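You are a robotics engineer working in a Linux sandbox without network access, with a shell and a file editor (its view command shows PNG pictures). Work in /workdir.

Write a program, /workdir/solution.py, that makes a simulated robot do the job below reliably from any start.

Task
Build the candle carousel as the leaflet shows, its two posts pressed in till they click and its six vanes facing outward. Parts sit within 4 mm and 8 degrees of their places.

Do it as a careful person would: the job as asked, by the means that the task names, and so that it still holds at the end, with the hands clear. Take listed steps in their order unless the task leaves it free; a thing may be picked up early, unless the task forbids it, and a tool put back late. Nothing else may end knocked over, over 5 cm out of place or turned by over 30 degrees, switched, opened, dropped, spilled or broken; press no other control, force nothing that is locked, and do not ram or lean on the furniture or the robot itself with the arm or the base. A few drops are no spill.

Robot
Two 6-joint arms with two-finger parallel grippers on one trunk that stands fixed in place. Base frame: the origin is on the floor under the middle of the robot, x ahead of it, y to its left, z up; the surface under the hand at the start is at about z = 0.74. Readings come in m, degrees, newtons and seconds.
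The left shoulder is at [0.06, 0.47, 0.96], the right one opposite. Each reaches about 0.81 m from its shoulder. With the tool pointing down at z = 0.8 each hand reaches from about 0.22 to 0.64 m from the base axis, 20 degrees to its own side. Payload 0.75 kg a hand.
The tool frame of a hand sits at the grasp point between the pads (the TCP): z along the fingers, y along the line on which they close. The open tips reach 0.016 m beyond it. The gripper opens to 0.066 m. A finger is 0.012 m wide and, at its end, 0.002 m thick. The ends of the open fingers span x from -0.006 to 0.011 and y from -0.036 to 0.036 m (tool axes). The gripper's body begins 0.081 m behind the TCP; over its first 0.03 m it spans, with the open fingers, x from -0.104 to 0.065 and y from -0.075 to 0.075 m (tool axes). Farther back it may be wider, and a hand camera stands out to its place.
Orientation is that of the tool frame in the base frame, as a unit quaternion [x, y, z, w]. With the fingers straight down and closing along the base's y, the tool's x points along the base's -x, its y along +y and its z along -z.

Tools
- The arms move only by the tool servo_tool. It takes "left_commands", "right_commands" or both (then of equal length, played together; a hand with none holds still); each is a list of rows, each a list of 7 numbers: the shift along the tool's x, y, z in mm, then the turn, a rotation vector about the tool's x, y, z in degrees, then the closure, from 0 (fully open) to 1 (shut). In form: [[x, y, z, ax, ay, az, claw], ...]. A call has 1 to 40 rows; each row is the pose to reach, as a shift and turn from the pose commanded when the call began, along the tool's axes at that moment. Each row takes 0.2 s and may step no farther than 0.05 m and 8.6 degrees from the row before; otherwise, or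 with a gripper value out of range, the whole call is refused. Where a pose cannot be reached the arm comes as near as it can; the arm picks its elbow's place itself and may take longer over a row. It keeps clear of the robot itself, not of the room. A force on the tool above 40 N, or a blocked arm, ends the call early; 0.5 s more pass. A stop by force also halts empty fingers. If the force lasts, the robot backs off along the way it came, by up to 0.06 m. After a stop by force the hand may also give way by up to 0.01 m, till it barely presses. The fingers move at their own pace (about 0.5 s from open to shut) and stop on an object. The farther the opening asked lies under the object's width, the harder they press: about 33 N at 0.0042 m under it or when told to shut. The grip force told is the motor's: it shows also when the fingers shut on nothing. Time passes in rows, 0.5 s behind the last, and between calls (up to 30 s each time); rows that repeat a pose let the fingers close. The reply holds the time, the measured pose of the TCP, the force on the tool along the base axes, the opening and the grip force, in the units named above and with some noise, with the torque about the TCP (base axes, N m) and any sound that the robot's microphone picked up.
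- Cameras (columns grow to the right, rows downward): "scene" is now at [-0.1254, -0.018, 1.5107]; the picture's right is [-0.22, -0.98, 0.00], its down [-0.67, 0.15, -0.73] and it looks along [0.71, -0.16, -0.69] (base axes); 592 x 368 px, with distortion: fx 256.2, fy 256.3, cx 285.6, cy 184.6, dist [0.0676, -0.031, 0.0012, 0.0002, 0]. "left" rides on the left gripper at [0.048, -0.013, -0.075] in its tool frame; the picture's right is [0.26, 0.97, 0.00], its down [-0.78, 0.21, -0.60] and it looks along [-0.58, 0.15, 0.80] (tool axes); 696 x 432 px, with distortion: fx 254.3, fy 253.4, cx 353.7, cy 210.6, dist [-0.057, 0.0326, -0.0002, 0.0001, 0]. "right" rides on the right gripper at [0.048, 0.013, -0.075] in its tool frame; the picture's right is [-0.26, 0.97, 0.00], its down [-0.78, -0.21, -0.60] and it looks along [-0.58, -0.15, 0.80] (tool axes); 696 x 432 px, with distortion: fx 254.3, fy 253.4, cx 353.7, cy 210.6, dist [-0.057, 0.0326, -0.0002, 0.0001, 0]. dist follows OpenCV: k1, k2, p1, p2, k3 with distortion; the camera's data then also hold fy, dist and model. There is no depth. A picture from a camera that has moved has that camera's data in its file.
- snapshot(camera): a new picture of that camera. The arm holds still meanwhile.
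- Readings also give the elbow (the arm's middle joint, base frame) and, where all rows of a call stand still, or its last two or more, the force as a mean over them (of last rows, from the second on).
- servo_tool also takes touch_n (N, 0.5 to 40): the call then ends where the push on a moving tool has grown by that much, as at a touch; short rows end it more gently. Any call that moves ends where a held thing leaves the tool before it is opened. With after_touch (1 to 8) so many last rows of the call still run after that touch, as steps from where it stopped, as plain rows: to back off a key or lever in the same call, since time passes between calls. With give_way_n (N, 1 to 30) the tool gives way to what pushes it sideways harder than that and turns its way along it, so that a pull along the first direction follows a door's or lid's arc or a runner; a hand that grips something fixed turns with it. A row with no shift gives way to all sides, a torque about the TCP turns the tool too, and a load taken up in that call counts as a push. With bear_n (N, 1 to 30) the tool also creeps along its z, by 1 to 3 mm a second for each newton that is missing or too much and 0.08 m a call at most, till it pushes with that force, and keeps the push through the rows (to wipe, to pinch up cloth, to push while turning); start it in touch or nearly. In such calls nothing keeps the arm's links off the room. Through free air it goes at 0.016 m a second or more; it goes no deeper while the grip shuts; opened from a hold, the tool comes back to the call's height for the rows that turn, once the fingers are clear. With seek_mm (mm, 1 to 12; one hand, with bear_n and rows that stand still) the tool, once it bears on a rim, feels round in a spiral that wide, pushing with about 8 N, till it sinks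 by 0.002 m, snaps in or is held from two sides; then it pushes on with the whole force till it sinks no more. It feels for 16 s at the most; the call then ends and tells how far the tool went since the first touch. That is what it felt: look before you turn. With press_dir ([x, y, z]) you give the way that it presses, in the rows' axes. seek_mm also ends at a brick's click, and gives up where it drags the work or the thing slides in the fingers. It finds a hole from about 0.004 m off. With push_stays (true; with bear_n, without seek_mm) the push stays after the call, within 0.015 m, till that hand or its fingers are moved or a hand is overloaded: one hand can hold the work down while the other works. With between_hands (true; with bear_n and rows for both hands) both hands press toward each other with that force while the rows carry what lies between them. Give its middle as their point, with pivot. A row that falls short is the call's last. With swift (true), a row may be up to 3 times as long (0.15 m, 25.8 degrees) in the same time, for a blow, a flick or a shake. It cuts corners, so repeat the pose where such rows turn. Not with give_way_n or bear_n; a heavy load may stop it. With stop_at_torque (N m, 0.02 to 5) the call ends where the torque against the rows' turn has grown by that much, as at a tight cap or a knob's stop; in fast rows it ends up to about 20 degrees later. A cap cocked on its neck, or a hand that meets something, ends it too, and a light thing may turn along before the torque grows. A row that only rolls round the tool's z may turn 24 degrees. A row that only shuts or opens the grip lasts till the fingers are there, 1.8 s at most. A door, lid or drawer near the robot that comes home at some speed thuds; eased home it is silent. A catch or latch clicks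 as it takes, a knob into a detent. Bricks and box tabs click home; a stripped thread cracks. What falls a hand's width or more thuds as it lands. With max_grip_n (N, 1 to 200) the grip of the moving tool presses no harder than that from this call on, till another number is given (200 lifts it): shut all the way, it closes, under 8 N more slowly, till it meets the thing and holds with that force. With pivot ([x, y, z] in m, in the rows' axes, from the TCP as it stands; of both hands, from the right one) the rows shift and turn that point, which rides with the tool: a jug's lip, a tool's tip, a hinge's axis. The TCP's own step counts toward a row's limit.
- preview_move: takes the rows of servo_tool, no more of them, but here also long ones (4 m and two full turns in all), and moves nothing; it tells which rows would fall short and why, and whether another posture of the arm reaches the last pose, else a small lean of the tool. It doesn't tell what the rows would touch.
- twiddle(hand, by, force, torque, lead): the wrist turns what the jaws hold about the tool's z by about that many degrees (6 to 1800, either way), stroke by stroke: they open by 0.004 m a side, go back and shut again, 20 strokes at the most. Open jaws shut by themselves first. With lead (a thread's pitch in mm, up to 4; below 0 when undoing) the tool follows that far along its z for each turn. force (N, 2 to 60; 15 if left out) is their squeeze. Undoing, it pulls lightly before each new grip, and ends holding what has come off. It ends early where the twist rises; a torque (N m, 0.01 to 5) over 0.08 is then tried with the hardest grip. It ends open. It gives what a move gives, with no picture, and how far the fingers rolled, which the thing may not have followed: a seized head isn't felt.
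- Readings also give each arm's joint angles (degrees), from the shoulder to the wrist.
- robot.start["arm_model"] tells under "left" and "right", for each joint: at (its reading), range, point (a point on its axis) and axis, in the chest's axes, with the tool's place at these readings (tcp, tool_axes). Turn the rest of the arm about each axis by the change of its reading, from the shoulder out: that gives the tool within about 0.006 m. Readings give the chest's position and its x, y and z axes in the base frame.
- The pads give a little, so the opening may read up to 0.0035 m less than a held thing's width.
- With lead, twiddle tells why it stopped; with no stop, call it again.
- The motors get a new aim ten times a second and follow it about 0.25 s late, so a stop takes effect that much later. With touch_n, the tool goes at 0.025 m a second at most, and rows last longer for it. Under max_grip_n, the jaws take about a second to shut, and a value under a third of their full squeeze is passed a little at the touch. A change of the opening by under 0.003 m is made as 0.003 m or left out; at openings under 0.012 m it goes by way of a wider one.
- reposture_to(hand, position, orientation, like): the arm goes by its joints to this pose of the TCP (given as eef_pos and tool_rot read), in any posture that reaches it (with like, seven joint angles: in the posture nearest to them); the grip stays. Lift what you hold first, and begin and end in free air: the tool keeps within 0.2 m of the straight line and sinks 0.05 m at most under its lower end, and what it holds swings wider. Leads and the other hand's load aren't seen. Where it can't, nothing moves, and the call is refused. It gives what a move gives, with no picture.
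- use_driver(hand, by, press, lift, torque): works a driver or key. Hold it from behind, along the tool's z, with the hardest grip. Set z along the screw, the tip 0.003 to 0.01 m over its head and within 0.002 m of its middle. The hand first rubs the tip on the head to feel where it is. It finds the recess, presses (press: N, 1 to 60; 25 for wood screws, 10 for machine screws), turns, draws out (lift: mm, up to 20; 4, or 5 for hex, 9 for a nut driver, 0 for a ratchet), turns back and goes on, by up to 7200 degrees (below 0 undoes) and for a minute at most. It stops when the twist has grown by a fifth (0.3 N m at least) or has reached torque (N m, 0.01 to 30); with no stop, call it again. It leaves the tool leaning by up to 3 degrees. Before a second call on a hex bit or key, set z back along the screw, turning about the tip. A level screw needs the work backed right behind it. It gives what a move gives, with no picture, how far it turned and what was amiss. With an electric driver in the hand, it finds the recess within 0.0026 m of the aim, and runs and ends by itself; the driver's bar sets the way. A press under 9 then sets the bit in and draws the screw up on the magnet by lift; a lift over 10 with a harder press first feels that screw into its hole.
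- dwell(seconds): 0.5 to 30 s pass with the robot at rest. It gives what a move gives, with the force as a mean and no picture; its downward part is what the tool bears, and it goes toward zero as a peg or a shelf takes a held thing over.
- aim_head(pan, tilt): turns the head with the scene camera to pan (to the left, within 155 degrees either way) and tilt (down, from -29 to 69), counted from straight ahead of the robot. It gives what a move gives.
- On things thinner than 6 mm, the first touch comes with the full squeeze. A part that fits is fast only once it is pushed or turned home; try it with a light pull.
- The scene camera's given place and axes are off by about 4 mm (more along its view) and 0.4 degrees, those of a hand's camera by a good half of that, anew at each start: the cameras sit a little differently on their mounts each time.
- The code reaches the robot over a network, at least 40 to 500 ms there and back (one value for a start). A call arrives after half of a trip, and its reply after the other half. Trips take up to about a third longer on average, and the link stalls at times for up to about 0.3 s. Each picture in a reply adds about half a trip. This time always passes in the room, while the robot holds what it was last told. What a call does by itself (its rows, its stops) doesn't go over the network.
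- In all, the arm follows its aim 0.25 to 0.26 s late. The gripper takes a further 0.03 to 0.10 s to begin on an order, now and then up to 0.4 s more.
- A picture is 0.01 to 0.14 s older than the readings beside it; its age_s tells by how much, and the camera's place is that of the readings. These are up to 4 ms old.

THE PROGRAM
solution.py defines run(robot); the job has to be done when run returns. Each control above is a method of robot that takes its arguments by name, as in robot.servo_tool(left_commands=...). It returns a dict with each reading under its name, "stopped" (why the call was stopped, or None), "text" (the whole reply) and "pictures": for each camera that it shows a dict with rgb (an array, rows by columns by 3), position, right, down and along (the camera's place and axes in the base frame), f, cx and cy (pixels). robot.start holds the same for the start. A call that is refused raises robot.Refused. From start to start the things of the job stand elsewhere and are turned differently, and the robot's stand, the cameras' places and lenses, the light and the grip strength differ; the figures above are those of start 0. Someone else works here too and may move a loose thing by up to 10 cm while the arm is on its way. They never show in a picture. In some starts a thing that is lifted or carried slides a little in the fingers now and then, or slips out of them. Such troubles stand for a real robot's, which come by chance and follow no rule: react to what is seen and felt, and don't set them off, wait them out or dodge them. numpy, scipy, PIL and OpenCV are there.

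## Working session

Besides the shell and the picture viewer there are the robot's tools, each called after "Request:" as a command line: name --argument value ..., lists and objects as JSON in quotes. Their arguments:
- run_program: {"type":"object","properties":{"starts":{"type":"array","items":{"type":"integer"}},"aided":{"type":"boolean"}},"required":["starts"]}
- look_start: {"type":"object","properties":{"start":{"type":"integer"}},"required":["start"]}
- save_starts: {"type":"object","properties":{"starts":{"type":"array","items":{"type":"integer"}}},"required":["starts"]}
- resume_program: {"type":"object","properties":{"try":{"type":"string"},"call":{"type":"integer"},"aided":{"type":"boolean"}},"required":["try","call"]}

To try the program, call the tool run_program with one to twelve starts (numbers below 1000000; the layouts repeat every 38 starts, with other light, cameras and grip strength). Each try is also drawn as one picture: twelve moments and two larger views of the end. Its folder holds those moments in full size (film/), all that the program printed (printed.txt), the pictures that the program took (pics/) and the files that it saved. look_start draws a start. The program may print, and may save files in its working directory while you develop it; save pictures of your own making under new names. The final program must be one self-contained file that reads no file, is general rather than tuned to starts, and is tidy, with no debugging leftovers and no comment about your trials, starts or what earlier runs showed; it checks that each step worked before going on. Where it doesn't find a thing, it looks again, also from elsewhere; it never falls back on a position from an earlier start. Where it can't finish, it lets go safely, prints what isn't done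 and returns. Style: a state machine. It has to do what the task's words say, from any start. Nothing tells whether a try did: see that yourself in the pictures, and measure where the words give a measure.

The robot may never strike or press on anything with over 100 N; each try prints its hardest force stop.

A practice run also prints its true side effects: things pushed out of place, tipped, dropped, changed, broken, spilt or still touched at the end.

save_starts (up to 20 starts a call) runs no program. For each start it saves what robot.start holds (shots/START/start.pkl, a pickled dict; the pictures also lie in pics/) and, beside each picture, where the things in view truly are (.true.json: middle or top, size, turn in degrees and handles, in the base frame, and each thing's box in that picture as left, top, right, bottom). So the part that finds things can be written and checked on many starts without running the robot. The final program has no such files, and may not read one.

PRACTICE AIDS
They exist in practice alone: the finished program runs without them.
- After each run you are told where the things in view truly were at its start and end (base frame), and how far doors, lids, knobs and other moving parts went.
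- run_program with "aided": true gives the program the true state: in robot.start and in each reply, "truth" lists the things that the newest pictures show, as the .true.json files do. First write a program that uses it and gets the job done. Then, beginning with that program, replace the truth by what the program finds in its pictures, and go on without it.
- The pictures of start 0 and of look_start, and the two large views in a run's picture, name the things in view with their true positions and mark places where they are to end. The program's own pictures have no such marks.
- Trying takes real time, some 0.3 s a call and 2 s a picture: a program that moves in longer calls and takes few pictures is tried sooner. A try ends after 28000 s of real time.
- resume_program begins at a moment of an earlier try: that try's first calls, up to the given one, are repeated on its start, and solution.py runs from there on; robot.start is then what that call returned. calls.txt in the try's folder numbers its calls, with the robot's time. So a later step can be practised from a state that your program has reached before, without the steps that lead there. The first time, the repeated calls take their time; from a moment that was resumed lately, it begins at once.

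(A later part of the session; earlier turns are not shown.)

```bash
cd /workdir; cat src/a_geom.py src/b_shape.py src/c_models.py
```

```text
import collections
import functools
import itertools

import cv2
import numpy as np
from scipy.spatial import ConvexHull
from scipy.spatial.transform import Rotation

# ----------------------------------------------------------------------------- poses

MM = 0.001
DEG = np.pi / 180
X, Y, Z = np.eye(3)
DOWN = np.diag([-1.0, 1.0, -1.0])


def turn(axis, angle=1.0):
    vector = np.multiply.outer(angle, axis)
    return Rotation.from_rotvec(vector.reshape(-1, 3)).as_matrix().reshape(*vector.shape, 3)


def turn_of(R):
    return Rotation.from_matrix(R.reshape(-1, 3, 3)).as_rotvec().reshape(R.shape[:-1])


def euler(order, *angles):
    return functools.reduce(np.matmul, (turn(np.eye(3)["XYZ".index(k)], a) for k, a in zip(order, angles)))


def pose(R=np.eye(3), p=(0, 0, 0)):
    R, p = np.asarray(R, float), np.asarray(p, float)
    T = np.zeros(np.broadcast_shapes(R.shape[:-2], p.shape[:-1]) + (4, 4))
    T[..., :3, :3], T[..., :3, 3], T[..., 3, 3] = R, p, 1
    return T


def inv(T):
    R = np.swapaxes(T[..., :3, :3], -1, -2)
    return pose(R, -(R @ T[..., :3, 3:])[..., 0])


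def apply(T, P):
    """Carries a point, or rows of points, by one pose or a stack of them."""
    P = np.asarray(P, float)
    if P.ndim == 1:
        return T[..., :3, :3] @ P + T[..., :3, 3]
    return P @ np.swapaxes(T[..., :3, :3], -1, -2) + T[..., None, :3, 3]


def shifted(T, d):
    return pose(T[..., :3, :3], T[..., :3, 3] + d)


def nudged(T, d):
    """Shifts a pose by d[:3] and turns it by d[3:] about its own origin, in outer axes."""
    return pose(turn(d[..., 3:]) @ T[..., :3, :3], T[..., :3, 3] + d[..., :3])


def gap(T, T0):
    """The nudge that leads from T0 to T."""
    turned = turn_of(T[..., :3, :3] @ np.swapaxes(T0[..., :3, :3], -1, -2))
    return np.concatenate([T[..., :3, 3] - T0[..., :3, 3], turned], -1)


def about(point, R):
    return pose(R, point - R @ point)


def norm(v):
    return np.linalg.norm(v, axis=-1)


def unit(v):
    return v / np.maximum(norm(v), 1e-12)[..., None]


def angle(a, b):
    return np.arccos(np.clip(np.sum(unit(a) * unit(b), -1), -1, 1))


def aligning(a, b):
    """The least turn that lays direction a on direction b."""
    return turn(unit(np.cross(a, b)) * angle(a, b))


# ----------------------------------------------------------------------------- shapes

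COMPASS = unit(np.array([d for d in itertools.product((-1.0, 0.0, 1.0), repeat=3) if any(d)]))


class Shape:
    """A rigid thing made of convex solids, with the edges that a camera sees. Built in mm."""

    def __init__(self, step):
        self.step = step
        self.solids, self.hulls = [], []
        self.edges = np.zeros((0, 13))  # point, tangent, the two faces' normals, weight
        self.limbs = np.zeros((0, 7))   # axis x and y, radius, height, normal (r, z), side

    def solid(self, corners):
        corners = np.asarray(corners, float) * MM
        hull = ConvexHull(corners)
        planes = hull.equations[np.unique(hull.equations.round(5), axis=0, return_index=True)[1]]
        bevels = np.c_[COMPASS, -(corners @ COMPASS.T).max(0)][(COMPASS @ planes[:, :3].T).max(1) < 0.95]
        self.solids.append((planes, np.vstack([planes, bevels]), corners.min(0), corners.max(0)))
        self.hulls.append((hull, self.step * MM))

    def _edge(self, P, tangent, n1, n2, weight=1.0):
        rows = [np.broadcast_to(v, P.shape) for v in (P * MM, unit(tangent), n1, n2)]
        self.edges = np.vstack([self.edges, np.c_[(*rows, np.full(len(P), weight))]])

    def _count(self, length, least=1):
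        return max(least, int(length / self.step + 0.43))

    def line(self, a, b, n1=Z, n2=-Z, weight=1.0, least=1):
        a, b = np.array(a, float), np.array(b, float)
        n = self._count(norm(b - a), least)
        self._edge(a + np.outer((np.arange(n) + 0.5) / n, b - a), b - a, n1, n2, weight)

    def ring(self, r, z, at=(0, 0), n1=(0, 1), n2=(0, 1), weight=1.0):
        n = self._count(2 * np.pi * r, 12)
        out = turn(Z, (np.arange(n) + 0.5) * 2 * np.pi / n)[:, :, 0]
        self._edge(out * r + [*at, z], np.cross(Z, out), out * n1[0] + Z * n1[1], out * n2[0] + Z * n2[1], weight)

    def square(self, side, z, at, spin=0.0, weight=1.0):
        P = np.array([[1, 1, 0], [-1, 1, 0], [-1, -1, 0], [1, -1, 0]]) * side / 2 @ turn(Z, spin).T + [*at, z]
        for a, b in zip(P, np.roll(P, -1, 0)):
            self.line(a, b, Z, Z, weight, least=2)

    def prism(self, outline, z0, z1, R=np.eye(3), p=(0, 0, 0), hidden=(), weight=1.0):
        """A convex, anticlockwise outline drawn out from z0 to z1, then turned and shifted."""
        lo, hi = (np.c_[outline, np.full(len(outline), z)] @ R.T + p for z in (z0, z1))
        up, ahead = R[:, 2], np.roll(lo, -1, 0) - lo
        sides = unit(np.cross(ahead, up))
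        self.solid(np.vstack([lo, hi]))
        for i, side in enumerate(sides):
            for face, normal in ((lo, -up), (hi, up)):
                if i not in hidden and not (face is hi and "top" in hidden):
                    self.line(face[i], face[i] + ahead[i], side, normal, weight)
            if side @ sides[i - 1] < 0.5 and i not in hidden and (i - 1) % len(lo) not in hidden:
                self.line(lo[i], hi[i], side, sides[i - 1], weight)

    def box(self, x0, x1, y0, y1, z0, z1, **more):
        self.prism([(x0, y0), (x1, y0), (x1, y1), (x0, y1)], z0, z1, **more)

    def lathe(self, profile, at=(0, 0), weight=1.0):
        """A turned body from its (radius, height) profile, listed from the bottom up."""
        profile = np.array(profile, float)
        steps = np.diff(profile, axis=0)
        normals = unit(np.c_[steps[:, 1], -steps[:, 0]])
        for i, (a, b) in enumerate(zip(profile, profile[1:])):
            if b[1] > a[1] + 0.01:
                sides = 12 if a[0] < 12 else 24
                out = turn(Z, np.arange(sides) * 2 * np.pi / sides)[:, :, 0]
                self.solid(np.vstack([out * r + [*at, z] for r, z in (a, b)]))
                n = self._count(norm(b - a))
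                for k, side in itertools.product(range(n), (-1, 1)):
                    point = np.r_[at, a + (b - a) * (k + 0.5) / n] * MM
                    self.limbs = np.vstack([self.limbs, np.r_[point, normals[i], side]])
            if i and normals[i - 1] @ normals[i] < 0.9 and steps[i - 1] @ normals[i] > 0:
                self.ring(a[0], a[1], at, normals[i - 1], normals[i], weight)

    def done(self):
        self.corners = np.vstack([hull.points for hull, _ in self.hulls])
        self.low, self.high = self.corners.min(0), self.corners.max(0)
        self.middle = (self.low + self.high) / 2
        self.radius = norm(self.corners - self.middle).max()
        return self

    def skin(self):
        """Points spread over the surface, about one step apart."""
        spread = [self.corners]
        for hull, step in self.hulls:
            dense = []
            for a, b, c in hull.points[hull.simplices]:
                n = int(2 * max(norm(b - a), norm(c - a), norm(c - b)) / step) + 1
                u, v = (np.array(np.triu_indices(n + 1)) / n)[..., None]
                dense.append(a + u * (b - a) + (1 - v) * (c - a))
            dense = np.vstack(dense)
            dense = dense[np.argsort(-norm(dense - dense.mean(0)))]
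            spread.append(dense[np.unique(np.floor(dense / step), axis=0, return_index=True)[1]])
        spread = np.vstack(spread)
        return spread[self.distance(spread, 0.01) > -1.5 * MM]

    def distance(self, P, far):
        """How far points lie outside (below nil: inside), up to `far`."""
        least = np.full(len(P), far)
        close = np.flatnonzero(np.all((P > self.low - far) & (P < self.high + far), 1))
        P = P[close]
        for _, planes, low, high in self.solids if len(P) else ():
            near = np.all((P > low - far) & (P < high + far), 1)
            least[close[near]] = np.minimum(least[close[near]], (P[near] @ planes[:, :3].T + planes[:, 3]).max(1))
        return least

    def outline(self, eye):
        """Edge points that face an eye: places, tangents, weights and outward normals (nil on creases)."""
        P, tangent, n1, n2 = (self.edges[:, i:i + 3] for i in (0, 3, 6, 9))
        sight = unit(eye - P)
        f1, f2 = np.sum(n1 * sight, 1), np.sum(n2 * sight, 1)
        rim = np.minimum(f1, f2) < 0
        crease = np.where(np.sum(n1 * n2, 1) > 0.99, 1.0, 0.4) * (np.minimum(f1, f2) > 0.15)
        weight = self.edges[:, 12] * np.where(rim, np.maximum(f1, f2) > 0, crease)
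        out = (n1 + n2) * rim[:, None]
        if len(self.limbs):
            ax, ay, r, z, nr, nz, side = self.limbs.T
            cos = (r - nz * (eye[2] - z) / nr) / np.maximum(np.hypot(eye[0] - ax, eye[1] - ay), 1e-6)
            phi = np.arctan2(eye[1] - ay, eye[0] - ax) + side * np.arccos(np.clip(cos, -1, 1))
            c, s = np.cos(phi), np.sin(phi)
            P = np.vstack([P, np.c_[ax + r * c, ay + r * s, z]])
            tangent = np.vstack([tangent, np.c_[-nz * c, -nz * s, nr]])
            out = np.vstack([out, np.c_[nr * c, nr * s, nz]])
            weight = np.r_[weight, np.abs(cos) < 0.95]
        return P, tangent, weight, out

    def hides(self, P, eye, grow=-0.3 * MM):
        """Which points this shape hides from the eye (both in its own frame)."""
        hidden = np.zeros(len(P), bool)
        ray = P - eye
        length2 = np.maximum(np.sum(ray * ray, 1), 1e-12)

        def passing(middle, radius):
            t = np.clip(ray @ (middle - eye) / length2, 0, 1)
            return np.flatnonzero(~hidden & (norm(eye - middle + ray * t[:, None]) < radius + max(grow, 0)))

        for planes, _, low, high in self.solids if len(passing(self.middle, self.radius)) else ():
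            near = passing((low + high) / 2, norm(high - low) / 2)
            if len(near):
                at_point = P[near] @ planes[:, :3].T + planes[:, 3] - grow
                at_eye = planes[:, :3] @ eye + planes[:, 3] - grow
                t = at_point / np.where(at_point == at_eye, 1e-12, at_point - at_eye)
                enter = np.where(at_point > 0, np.where(at_eye > 0, 2, t), 0).max(1)
                leave = np.where((at_point <= 0) & (at_eye > 0), t, 1).min(1)
                hidden[near] = enter < leave
        return hidden


# ----------------------------------------------------------------------------- the kit
# The world frame lies on the mat under the middle of the base, x toward the leaflet. Sizes in mm.

MAT_HEIGHT = 0.749
MAT = (-200, 359, -350, 350)
MAT_THICK = 9
BASE_TOP = 17
RECESSES = [(x, y) for x in (58.15, -58.15) for y in (40.7, -40.7)]
POST_HOLES = [(0, 72), (0, -72)]
TREE_HOLES = [(29, 0), (-29, 0)]
DISC_TOP = 25.6
VANE_RING = 33
HUB_TOP = 15.2
BLADE = turn(X, 27.8 * DEG)
BLADE_HEIGHT = 26


COUNTS = dict(tealight=4, post=2, rotor=1, tree=2, bridge=1, hub=1, vane=6)
RACKED = {  # where the racks hold parts: x, y, z and the turn in degrees
    "post": [(100, 320, 4, 0), (100, 270, 4, 0)],
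    "tree": [(100, 215, 9, 0), (100, 165, 9, 0)],
    "rotor": [(-5, 290, 0, 0)],
    "bridge": [(110, -225, 12, 0)],
    "vane": [(x, y, 0.5, spin) for x in (-140, -25) for y in (-150, -215, -280) for spin in (0, 90, 180, 270)],
}


def kit_shape():
    s = Shape(5)
    s.lathe([(0, 0), (96.3, 0), (96.3, BASE_TOP), (0, BASE_TOP)])
    for radius, holes in ((20.2, RECESSES), (3.9, POST_HOLES), (2.9, [(0, 0)])):
        for at in holes:
            s.ring(radius, BASE_TOP, at)
    for x in (-140, -25):
        s.box(x - 12.1, x + 12.1, -305, -125, 0, 15.6)
        for y in (-150, -215, -280):
            s.square(7.2, 15.6, (x, y))
    s.box(84.1, 116.3, 140, 345, 0, 15.5)
    s.box(-35, 25, 250, 330, 0, 17.6)
    for y in (-175, -275):
        s.box(90.3, 130, y - 5.9, y + 5.9, 0, 11.6)
    s.step = 10
    s.box(*MAT, -MAT_THICK, 0)
    s.box(0, 3, -210, 210, 0, 300, R=turn(Y, 30 * DEG), p=(156.9, 0, 5.5))
    return s.done()


def corners(x0, x1, y0, y1, *heights):
    return list(itertools.product((x0, x1), (y0, y1), heights))


def blocks(*solids):
    s = Shape(50)
    for solid in solids:
        s.solid(solid)
    return s.done()


def turned_shape(step, *profile):
    s = Shape(step)
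    s.lathe([(0, profile[0][1]), *profile, (0, profile[-1][1])])
    return s


def rotor_shape():
    s = turned_shape(4, (2.9, 0), (2.9, 18.4), (42.9, 18.4), (42.9, DISC_TOP), (7, DISC_TOP), (7, 99.6), (2.9, 99.6),
                     (2.9, 159.2))
    for at in TREE_HOLES:
        s.ring(2.9, DISC_TOP, at)
    return s


def post_shape():
    grooves = [(r, z + dz) for z in (26.7, 102.3) for r, dz in ((8, -2.5), (6.3, 0), (8, 2.5))]
    return turned_shape(3, (3.9, 0), (3.9, 11.8), (8, 11.8), *grooves, (8, 117.2), (3.9, 117.2), (3.9, 128.5))


def tree_shape():
    return turned_shape(2, (2.85, 0), (2.85, 6.7), (11.8, 6.7), (10.7, 19), (9.8, 20.1), (8, 31.3), (7, 32.4),
                        (6, 41.7), (0.4, 51.7))


def bridge_shape():
    s = Shape(4)
    s.box(-12.05, 12.05, -85, 85, 0, 8.8)
    for radius, at in ((3.4, (0, 0)), (4.1, POST_HOLES[0]), (4.1, POST_HOLES[1])):
        s.ring(radius, 8.8, at)
    return s


def hub_shape():
    s = turned_shape(3.5, (42.6, 0), (42.6, HUB_TOP), (9.6, HUB_TOP), (9.6, 33.2), (5.9, 38))
    for spin in np.arange(6) * 60 * DEG:
        s.square(7.3, HUB_TOP, VANE_RING * turn(Z, spin)[:2, 0], spin)
    return s


def vane_shape():
    s = Shape(2.5)
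    s.box(-3.4, 3.4, -3.4, 3.4, 0, 15.1, hidden=("top",))
    s.box(-5.75, 5.75, -5.75, 5.75, 15.1, 35)
    half = [(5.75, 5.2), (56.7, 18), (61.6, 17.6), (65.8, 14.6), (68, 10.2)]
    s.prism([(x, -w) for x, w in half] + half[::-1], -1.3, 1.3, BLADE, (0, 0, BLADE_HEIGHT), hidden=(9,))
    return s


KIT = kit_shape()
KIT_ITEMS = blocks(*(hull.points / MM for hull, _ in KIT.hulls if hull.points[:, 2].max() > 0))
LEAFLET = blocks(corners(157, 340, -212, 212, 0) + corners(307, 340, -212, 212, 265))
ROOM = blocks(corners(-245, 500, -900, 900, -60, -MAT_THICK), corners(-100, 500, -900, -440, -MAT_THICK, 60),
              LEAFLET.corners / MM)           # the table, whatever lies beside the mat, and the leaflet's stand
HAZE = blocks(corners(-245, 300, -450, 450, 0, 165))  # where parts not yet found may stand
SHAPES = {
    "tealight": turned_shape(3, (18.9, 0), (19, 15.7)).done(),
    "post": post_shape().done(),
    "rotor": rotor_shape().done(),
    "tree": tree_shape().done(),
    "bridge": bridge_shape().done(),
    "hub": hub_shape().done(),
    "vane": vane_shape().done(),
}


# ----------------------------------------------------------------------------- the robot's shape

def finger_shape():
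    """The finger on the tool's +y side, shut."""
    cuts = [corners(-3.5, 7.5, 0.2, 2, 16), corners(-10.5, 10.5, 1.4, 9.5, 0), corners(-25.5, 16.5, 4, 26, -35),
            corners(-29, 25, 4.5, 29, -42) + corners(-32, 26, 5, 30, -52) + corners(-28, 21, 5.5, 30, -58),
            corners(-25, 19, 6, 30, -80)]
    s = Shape(0)
    for s.step, piece in ((2.5, cuts[0] + cuts[1]), (5, cuts[1] + cuts[2]), (10, cuts[2] + cuts[3]),
                          (14, corners(-25, 19, 5.5, 30, -58) + cuts[4])):
        s.solid(piece)
    return s


def mirrored(shape):
    s = Shape(0)
    for hull, step in shape.hulls:
        s.step = step / MM
        s.solid(hull.points * [1, -1, 1] / MM)
    return s


def palm_shape():
    """The rail, the two cameras and the wrist."""
    s = Shape(14)
    s.solid(corners(-34, 20, -77, 77, -78, -106))
    s.solid(corners(15, 64, -27, 27, -69, -93))
    s.solid(corners(-104, -62, -24, 24, -90, -132) + corners(-62, -34, -24, 24, -104, -126))
    s.step = 22
    s.solid(corners(-38, 30, -32, 32, -106, -215))
    return s


FINGERS = finger_shape().done(), mirrored(finger_shape()).done()
PALM = palm_shape().done()
UPPER_ARM = turned_shape(35, (55, 0), (50, 340)).done()
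FOREARM = turned_shape(25, (45, -30), (36, 320)).done()
DECK = blocks(corners(-300, 130, -600, 600, 0, 835))
```

```bash
cd /workdir; cat src/d_view.py src/dd_find.py
```

```text
# ----------------------------------------------------------------------------- pictures

BINS = 8


class Frame:
    """A pose that a fit may change, held to `prior` by the 6 x 6 matrix `hold`; None fixes it."""

    def __init__(self, T, hold=None):
        self.T, self.prior, self.hold = T.copy(), T.copy(), hold


class Body(Frame):
    """A shape at a pose; it hides what lies behind it or within `halo` of that."""

    def __init__(self, shape, T, hold=None, halo=-0.3 * MM):
        super().__init__(T, hold)
        self.shape, self.halo = shape, halo


def holding(shift, spin, R=np.eye(3), lever=(0, 0, 0)):
    """The hold for a pose known to `shift` mm, at `lever` from its origin, and to `spin` degrees.

    Each is one number, or three along the axes of R.
    """
    spread = np.r_[np.ones(3) * shift * MM, np.ones(3) * spin * DEG]
    hold = np.kron(np.eye(2), R.T)
    hold[:3, 3:] = R.T @ np.cross(np.eye(3), lever).T
    return hold / spread[:, None]


def camera_pose(picture):
    axes = np.array([picture["right"], picture["down"], picture["along"]]).T
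    return pose(Rotation.from_matrix(axes).as_matrix(), picture["position"])


def direction_bin(normal):
    return np.rint(np.arctan2(normal[..., 1], normal[..., 0]) * BINS / np.pi).astype(int) % BINS


def grid(*spans):
    """All combinations of values, each given as (half its range, its step)."""
    return np.array(list(itertools.product(*(np.arange(-half, half + step / 2, step) for half, step in spans))))


class View(Frame):
    """A picture freed of its distortion, with the camera's pose and the strength of its edges."""

    def __init__(self, picture, T=None, hold=None, arm=None):
        super().__init__(camera_pose(picture) if T is None else T, hold)
        self.arm = arm
        self.f = np.array([picture["f"], picture.get("fy", picture["f"])])
        self.c = np.array([picture["cx"], picture["cy"]])
        K = np.array([[self.f[0], 0, self.c[0]], [0, self.f[1], self.c[1]], [0, 0, 1]])
        self.size = np.array(picture["rgb"].shape[1::-1])
        u, v = cv2.initUndistortRectifyMap(K, np.array(picture.get("dist", np.zeros(5)), float), None, K,
                                           tuple(self.size), cv2.CV_32FC1)
        self.rgb = cv2.remap(np.ascontiguousarray(picture["rgb"]), u, v, cv2.INTER_CUBIC, None, cv2.BORDER_REPLICATE)
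        self.free = (u > 2) & (v > 2) & (u < self.size[0] - 3) & (v < self.size[1] - 3)
        self.soft = cv2.GaussianBlur(np.sqrt(self.rgb.astype(np.float32) + 10), (0, 0), 0.8)
        self.screens = []  # the robot's own parts as they stood

    def project(self, P, T=None):
        """Pixels and depths of points, for this camera's pose or others."""
        Q = apply(inv(self.T if T is None else T), P)
        return Q[..., :2] / np.maximum(Q[..., 2:], 1e-3) * self.f + self.c, Q[..., 2]

    def rays(self, uv):
        xy = (np.asarray(uv, float) - self.c) / self.f
        return unit(np.concatenate([xy, np.ones_like(xy[..., :1])], -1)) @ self.T[:3, :3].T

    def on_level(self, uv, z):
        ray = self.rays(uv)
        return self.T[:3, 3] + ray * ((z - self.T[2, 3]) / np.minimum(ray[..., 2], -1e-3))[..., None]

    def at(self, layer, uv, outside=0):
        u, v = np.rint(uv[..., 0]).astype(int), np.rint(uv[..., 1]).astype(int)
        inside = (u >= 0) & (v >= 0) & (u < self.size[0]) & (v < self.size[1])
        return np.where(inside, layer[v * inside, u * inside], outside)

    def strength(self, slack):
        """For each of BINS directions, how sure (to 255) an edge across it lies within `slack` pixels."""
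        gx, gy = (cv2.Sobel(self.soft, cv2.CV_32F, *d, scale=1 / 8) for d in ((1, 0), (0, 1)))
        xx, yy, xy = (cv2.GaussianBlur((a * b).mean(2), (0, 0), 0.7) for a, b in ((gx, gx), (gy, gy), (gx, gy)))
        size = np.sqrt(np.hypot(xx - yy, 2 * xy))
        floor = 0.03 + 2.5 * np.median(size[self.free])
        sure = 255 * size ** 2 / (size ** 2 + floor ** 2) * size / (cv2.dilate(size, np.ones((5, 5))) + 1e-6)
        twice = np.arctan2(2 * xy, xx - yy)
        layers = ((sure * np.maximum(np.cos(twice - 2 * np.pi * k / BINS), 0) ** 2).astype(np.uint8) for k in range(BINS))
        disc = cv2.getStructuringElement(cv2.MORPH_ELLIPSE, (2 * slack + 1,) * 2)
        return np.array([cv2.GaussianBlur(cv2.dilate(layer, disc), (0, 0), 0.6 * slack) for layer in layers])

    def best_camera(self, body, cameras, slack):
        """The one among camera poses under which a body's edges best meet the picture's."""
        P, tangent, weight = (values[::2] for values in self.edges_of(body)[1:])
        layers, direction = self.strength(slack), direction_bin(self.normals(P, tangent)[1])
        layers[:, ~self.free] = 64
        layers = np.pad(layers, ((0, 0), (1, 1), (1, 1)), constant_values=64)
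        scores = []
        for some in np.array_split(cameras, 1 + len(cameras) // 500):
            u, v = np.moveaxis(np.clip(np.rint(self.project(P, some)[0]), -1, self.size).astype(int) + 1, -1, 0)
            scores.append(layers[direction, v, u] @ weight)
        return cameras[np.argmax(np.concatenate(scores))]

    def normals(self, P, tangent, T=None):
        uv, depth = self.project(P, T)
        along = self.project(P + tangent * 1e-4, T)[0] - uv
        return uv, unit(along[..., ::-1] * [1, -1]), depth, norm(along) * depth / (1e-4 * self.f[0])

    def edges_of(self, body, others=()):
        """The body's edge points that show here: their numbers, places, tangents and weights."""
        P, tangent, weight, _ = body.shape.outline(apply(inv(body.T), self.T[:3, 3]))
        P, tangent = apply(body.T, P), tangent @ body.T[:3, :3].T
        uv, _, depth, spread = self.normals(P, tangent)
        keep = np.flatnonzero((weight > 0) & (depth > 0.02) & (spread > 0.25) & self.at(self.free, uv, False))
        keep = keep[self.shows(P[keep], [body] + [other for other in others if other is not body])]
        return keep, P[keep], tangent[keep], weight[keep]

    def shows(self, P, others=()):
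        """Which points neither the robot nor the other bodies hide."""
        clear = np.ones(len(P), bool)
        for other in (*self.screens, *others):
            back = inv(other.T)
            clear[clear] = ~other.shape.hides(apply(back, P[clear]), apply(back, self.T[:3, 3]), other.halo)
        return clear

    def covered(self, bodies, grow=0):
        """The pixels that bodies cover."""
        mask = np.zeros(self.free.shape, np.uint8)
        for body in bodies:
            for hull, _ in body.shape.hulls:
                Q = apply(inv(self.T) @ body.T, hull.points)
                front, behind = Q[Q[:, 2] > 0.005], Q[Q[:, 2] <= 0.005]
                if len(front):
                    cut = front[:, None] + (behind - front[:, None]) * ((front[:, None, 2:] - 0.005)
                                                                        / (front[:, None, 2:] - behind[:, 2:]))
                    Q = np.vstack([front, cut.reshape(-1, 3)])
                    cv2.fillConvexPoly(mask, cv2.convexHull((Q[:, :2] / Q[:, 2:] * self.f + self.c).astype(np.int32)), 1)
        return cv2.dilate(mask, np.ones((2 * grow + 1,) * 2)) > 0

    def find_edges(self, uv, normal, reach):
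        """For each pixel, how far along its normal the likeliest edge lies, and how sure that is."""
        n = int(reach) + 2
        steps = np.arange(-n, n + 1, dtype=float)
        line = uv[:, None] + normal[:, None] * steps[:, None]
        side = (normal[:, ::-1] * [1, -1])[:, None]
        profile = sum(cv2.remap(self.soft, (line + k * side).astype(np.float32), None, cv2.INTER_LINEAR, None,
                                cv2.BORDER_REPLICATE) for k in (-1.5, 0, 1.5)) / 3
        slope = np.sqrt(np.mean((profile[:, 2:] - profile[:, :-2]) ** 2, 2)) / 2
        before, size, after = slope[:, :-2], slope[:, 1:-1], slope[:, 2:]
        place = steps[2:-2] + np.clip(0.5 * (after - before) / np.maximum(2 * size - before - after, 1e-6), -1, 1)
        sure = size ** 2 / (size ** 2 + 0.1 ** 2) * (size >= before) * (size > after)
        sure = sure * self.at(self.free, line[:, 2:-2], False)
        best = np.argmax(sure * size ** 0.3 * np.exp(-0.5 * (place / (0.6 * reach)) ** 2), 1)
        rows = np.arange(len(uv))
        return place[rows, best], sure[rows, best]

    def pull(self, P, normal):
        """How many pixels along its normal each point moves per metre of shift."""
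        Q = apply(inv(self.T), P)
        g = normal * self.f / Q[:, 2:]
        return np.c_[g, -np.sum(g * Q[:, :2], 1) / Q[:, 2]] @ self.T[:3, :3].T


def fit(views, bodies, others=(), reaches=(6, 4, 3, 2, 2), noise=2.0):
    """Moves the free views and bodies till the bodies' edges lie on the pictures' edges."""
    free = [frame for frame in (*views, *bodies) if frame.hold is not None]
    slot = {id(frame): slice(6 * i, 6 * i + 6) for i, frame in enumerate(free)}
    for reach in reaches:
        matches = []
        for view, body in itertools.product(views, bodies):
            if view.hold is not None or body.hold is not None:
                _, P, tangent, weight = view.edges_of(body, (*bodies, *others))
                if len(P):
                    uv, normal = view.normals(P, tangent)[:2]
                    offset, sure = view.find_edges(uv, normal, reach)
                    matches.append((view, body, apply(inv(body.T), P), normal, np.sum(uv * normal, 1) + offset,
                                    weight * sure))
        for _ in range(3):
            H, g = np.zeros((6 * len(free),) * 2), np.zeros(6 * len(free))
            for frame in free:
                s = slot[id(frame)]
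                H[s, s] = frame.hold.T @ frame.hold
                g[s] = H[s, s] @ gap(frame.prior, frame.T)
            for view, body, local, normal, goal, weight in matches:
                P = apply(body.T, local)
                miss = goal - np.sum(view.project(P)[0] * normal, 1)
                w = weight / (1 + (miss / (0.3 * reach)) ** 2) / noise ** 2
                pull = view.pull(P, normal)
                parts = [(slot[id(frame)], sign * np.c_[pull, np.cross(P - frame.T[:3, 3], pull)])
                         for frame, sign in ((view, -1), (body, 1)) if frame.hold is not None]
                for s, J in parts:
                    g[s] += J.T @ (w * miss)
                    for s2, J2 in parts:
                        H[s, s2] += (J.T * w) @ J2
            step = np.linalg.solve(H, g)
            for frame in free:
                frame.T = nudged(frame.T, step[slot[id(frame)]])
    spread = np.linalg.inv(H)
    for frame in free:
        frame.spread = spread[slot[id(frame)], slot[id(frame)]]


def agreement(views, body, others=(), within=1.2):
    """The share of a body's visible edge points that lie on edges of the pictures, and their number."""
    hits = count = 0.0
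    for view in views:
        _, P, tangent, weight = view.edges_of(body, others)
        if len(P):
            offset, sure = view.find_edges(*view.normals(P, tangent)[:2], 2)
            hits += np.sum(weight * sure * (np.abs(offset) < within))
            count += weight.sum()
    return hits / max(count, 1), count


# ----------------------------------------------------------------------------- finding parts

UNSEEN = 0.3   # the edge strength counted where a picture shows nothing
BORDER = 64
SIGHTS = unit(np.random.default_rng(0).normal(size=(250, 3)))
PALE, DARK = ((-0.14, -0.1, 4.6), (0.22, 0.5, 6)), ((0.12, 0.1, 3.8), (0.55, 1.2, 5.45))
RED, GREEN = ((0.25, -0.2, 4), (2, 0.22, 6)), ((-0.9, 0.35, 3.8), (-0.2, 1.4, 6))
# For each kind: its colour as ranges of log(r/g), log(g/b) and log(brightness), and points that show it.
COLOURS = {
    "tealight": (RED, [(x, y, 15) for x in (-9, 9) for y in (-9, 9)]),
    "post": (PALE, [(0, 0, z) for z in (18, 50, 80, 110)]),
    "rotor": (PALE, [(x, y, 22) for x in (-22, 22) for y in (-22, 22)]),
    "tree": (GREEN, [(0, 0, z) for z in (11, 19, 27, 35)]),
    "bridge": (DARK, [(0, y, 4) for y in (-55, -20, 20, 55)]),
    "hub": (DARK, [(x, y, 10) for x in (-18, 18) for y in (-18, 18)]),
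    "vane": (PALE, [(0, 0, 22), (22, 0, 26), (42, 0, 26), (58, 0, 26)]),
}


def attitudes(kind):
    """The ways a loose part may stand, lie or lean."""
    if kind in ("vane", "bridge"):
        ways = itertools.product(range(0, 360, 9), (-18, -6, 6, 18, 30), range(0, 360, 20)) if kind == "vane" else \
            itertools.product(range(0, 180, 4), (0, 90, 180), (-10, -5, 0, 5, 10))
        return euler("ZYX", *np.array(list(ways)).T * DEG)
    tilts = dict(tealight=(0, 15, 30, 90), hub=(0, 12, 24, 150, 180), rotor=(0, 10, 20, 27, 35, 100, 108),
                 post=(0, 76, 83, 90), tree=(0, 25, 90, 105, 120))[kind]
    step = 5 * MM / SHAPES[kind].radius
    return np.vstack([euler("ZY", np.linspace(0, 2 * np.pi, 1 + int(2 * np.pi * np.sin(tilt) / step), False), tilt)
                      for tilt in np.array(tilts) * DEG])


@functools.cache
def sketches(kind):
    """A few edge points, with their tangents, that show from each of SIGHTS."""
    shape, found = SHAPES[kind], []
    for sight in SIGHTS:
        eye = shape.middle + 0.3 * sight
        P, tangent, weight, out = shape.outline(eye)
        keep = (weight > 0) & (norm(out) > 0) & (np.abs(tangent @ sight) < 0.9) & ~shape.hides(P, eye)
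        keep = np.flatnonzero(keep)
        chosen = [keep[0]]
        while len(chosen) < 32:
            chosen.append(keep[norm(np.cross(P[keep, None] - P[chosen], sight)).min(1).argmax()])
        found.append([P[chosen], tangent[chosen]])
    return np.array(found)


def tint_of(soft):
    return 2 * np.log(soft) @ np.array([[1, 0, 1 / 3], [-1, 1, 1 / 3], [0, -1, 1 / 3]], np.float32)


class Evidence:
    """What one picture says for one kind of part: its edge strengths and where its colour shows."""

    def __init__(self, view, kind, known, slack):
        self.view, self.kind = view, kind
        (low, high), self.cores = COLOURS[kind][0], np.array(COLOURS[kind][1]) * MM
        tint = tint_of(view.soft)
        colour = cv2.GaussianBlur(np.all((tint > low) & (tint < high), 2).astype(np.float32), (0, 0), slack)
        layers = np.concatenate([view.strength(slack), [colour * 255]]).astype(np.uint8)
        for body in known:
            P, tangent = view.edges_of(body)[1:3]
            ends = np.rint([view.project(P + side * tangent * body.shape.step * MM / 2)[0] for side in (-1, 1)])
            lines, direction = np.swapaxes(ends, 0, 1).astype(np.int32), direction_bin(view.normals(P, tangent)[1])
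            for k, layer in enumerate(layers[:BINS]):
                explained = np.full(layer.shape, 255, np.uint8)
                cv2.polylines(explained, lines[(direction - k + 1) % BINS < 3], False, UNSEEN * 255, 2 * slack + 3)
                np.minimum(layer, explained, layer)
        layers[:, ~view.free | view.covered([*view.screens, Body(LEAFLET, np.eye(4))])] = UNSEEN * 255
        self.layers = np.pad(layers, ((0, 0), (BORDER, BORDER), (BORDER, BORDER)), constant_values=UNSEEN * 255)

    def colour(self, P):
        return self.view.at(self.layers[BINS, BORDER:, BORDER:], self.view.project(P)[0], UNSEEN * 255) / 255

    def marks(self, T):
        """How well the holes in a part's top show at each pose; from 0 to 1."""
        edges = SHAPES[self.kind].edges
        P, tangent = np.hsplit(edges[np.sum(edges[:, 6:9] * edges[:, 9:12], 1) > 0.99, :6], 2)
        uv, normal = self.view.normals(apply(T, P), tangent @ np.swapaxes(T[:, :3, :3], 1, 2))[:2]
        u, v = np.moveaxis(np.rint(np.clip(uv, -1, self.view.size)).astype(int) + BORDER, -1, 0)
        return self.layers[direction_bin(normal), v, u].mean(1) / 255

    def score(self, T, shifts=np.zeros((1, 3))):
        """How well each pose (rows), moved by each small shift (columns), fits; from 0 to 1."""
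        view, middle = self.view, SHAPES[self.kind].middle
        sight = np.argmax((apply(inv(T), view.T[:3, 3]) - middle) @ SIGHTS.T, 1)
        P, tangent = np.moveaxis(sketches(self.kind)[sight], 1, 0)
        uv, normal = view.normals(apply(T, P), tangent @ np.swapaxes(T[:, :3, :3], 1, 2))[:2]
        layer = np.c_[direction_bin(normal), np.full((len(T), len(self.cores)), BINS)]
        uv = np.clip(np.hstack([uv, view.project(apply(T, self.cores))[0]]), -BORDER / 2, view.size + BORDER / 2 - 2)
        centre = apply(T, middle).mean(0)
        moves = np.clip(view.project(centre + shifts)[0] - view.project(centre)[0], -BORDER / 2, BORDER / 2)
        height, width = self.layers.shape[1:]
        places = (np.rint(uv + BORDER) @ [1, width] + layer * height * width).astype(np.int32)
        values = self.layers.ravel()[places.T[..., None] + (np.rint(moves) @ [1, width]).astype(np.int32)]
        edges, colour = values[:P.shape[1]].sum(0, np.uint16), values[P.shape[1]:].sum(0, np.uint16)
        return (0.7 * edges / P.shape[1] + 0.3 * colour / len(self.cores)) / 255


def floors(spot, radius):
    """The heights on which something near a spot may rest."""
    around = spot[:2] + grid((1, 0.5), (1, 0.5)) * radius
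    tops = np.full(len(around), -MAT_THICK * MM)
    for _, _, low, high in KIT.solids[:-1]:
        tops[np.all((around > low[:2]) & (around < high[:2]), 1) & (tops < high[2])] = high[2]
    return np.unique(np.round(tops / 0.003)) * 0.003


def witnesses(views, spot, bodies, most):
    """The numbers of the nearest views that show a spot."""
    seeing = [i for i, view in enumerate(views) if view.project(spot)[1] > 0.04
              and view.at(view.free, view.project(spot)[0], False) and view.shows(spot[None], bodies)[0]]
    return sorted(seeing, key=lambda i: norm(views[i].T[:3, 3] - spot))[:most]


def guesses(kind, views, spots, bodies):
    """Poses of a kind of part near some spots that fit the pictures roughly, the best first."""
    shape, R = SHAPES[kind], attitudes(kind)
    lowest = (shape.corners @ R[:, 2].T).min(0)
    resting = pose(R, -R @ shape.middle * [1, 1, 0] - np.outer(lowest, Z))
    shifts = grid((0.0175, 0.005), (0.0175, 0.005), (0, 1))
    rough, fine = (functools.cache(lambda i, slack=slack: Evidence(views[i], kind, bodies, slack)) for slack in (3, 1))
    found = []
    for spot in spots:
        seeing = witnesses(views, spot + Z * 0.02, bodies, 4)
        for floor in floors(spot, shape.radius) if seeing else ():
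            around = spot + grid((0.028, 0.004), (0.028, 0.004), (0.012, 0.006)) + Z * (floor + 0.015)
            if np.mean([rough(i).colour(around) for i in seeing], 0).max() < 0.5:
                continue
            T = shifted(resting, spot + Z * floor)
            score = np.zeros((len(T), len(shifts)))
            for n, i in enumerate(seeing):
                score += rough(i).score(T, shifts)
                if n < len(seeing) - 1:
                    best = np.argsort(-score.max(1))[:max(len(T) // 3, 30)]
                    T, score = T[best], score[best]
            for k in np.argsort(-score.max(1))[:4]:
                found.append((score[k].max() / (len(seeing) + 0.1), shifted(T[k], shifts[score[k].argmax()]), seeing))
    rough.cache_clear()
    chance = np.random.default_rng(0)
    better = []
    for _, T, seeing in sorted(found, key=lambda guess: -guess[0])[:20 + len(found) // 12]:
        for spread in (1.0, 0.7, 0.5, 0.3):
            tries = chance.normal(size=(40, 6)) * spread * np.r_[[0.003] * 3, [0.004 / shape.radius] * 3]
            tries = nudged(T @ pose(p=shape.middle), tries * (np.arange(40) > 0)[:, None]) @ pose(p=-shape.middle)
            score = sum(fine(i).score(tries)[:, 0] for i in seeing) / (len(seeing) + 0.1)
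            T = tries[np.argmax(score)]
        better.append((score.max(), T))
    return sorted(better, key=lambda guess: -guess[0])


def verdict(part, views, bodies):
    """How well a part's edges and colour show where it is thought to be, from 0 to 1; and on how many points."""
    share, count = agreement(views, part, bodies)
    (low, high), cores = COLOURS[part.kind][0], apply(part.T, np.array(COLOURS[part.kind][1]) * MM)
    matches = []
    for view in views:
        uv = view.project(cores)[0]
        u, v = np.rint(uv[view.at(view.free, uv, False) & view.shows(cores, bodies)]).astype(int).T
        tint = tint_of(view.soft[v, u])
        matches += list(np.all((tint > low) & (tint < high), -1))
    return share * (0.6 + 0.4 * (np.mean(matches) if matches else 0.7)), count


def distinct(kind, guessed, most):
    """The first of the guessed poses that differ from all before them."""
    kept = []
    for _, T in guessed:
        cores = apply(T, np.array(COLOURS[kind][1]) * MM if kind in ("vane", "post") else SHAPES[kind].middle[None])
        if len(kept) < most and all(norm(cores - other).max() > 0.006 or abs(T[:3, 2] @ T0[:3, 2]) < 0.95
                                    or T[2, 2] * T0[2, 2] < -0.1 for T0, other in kept):
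            kept.append((T, cores))
    return [T for T, _ in kept]
```

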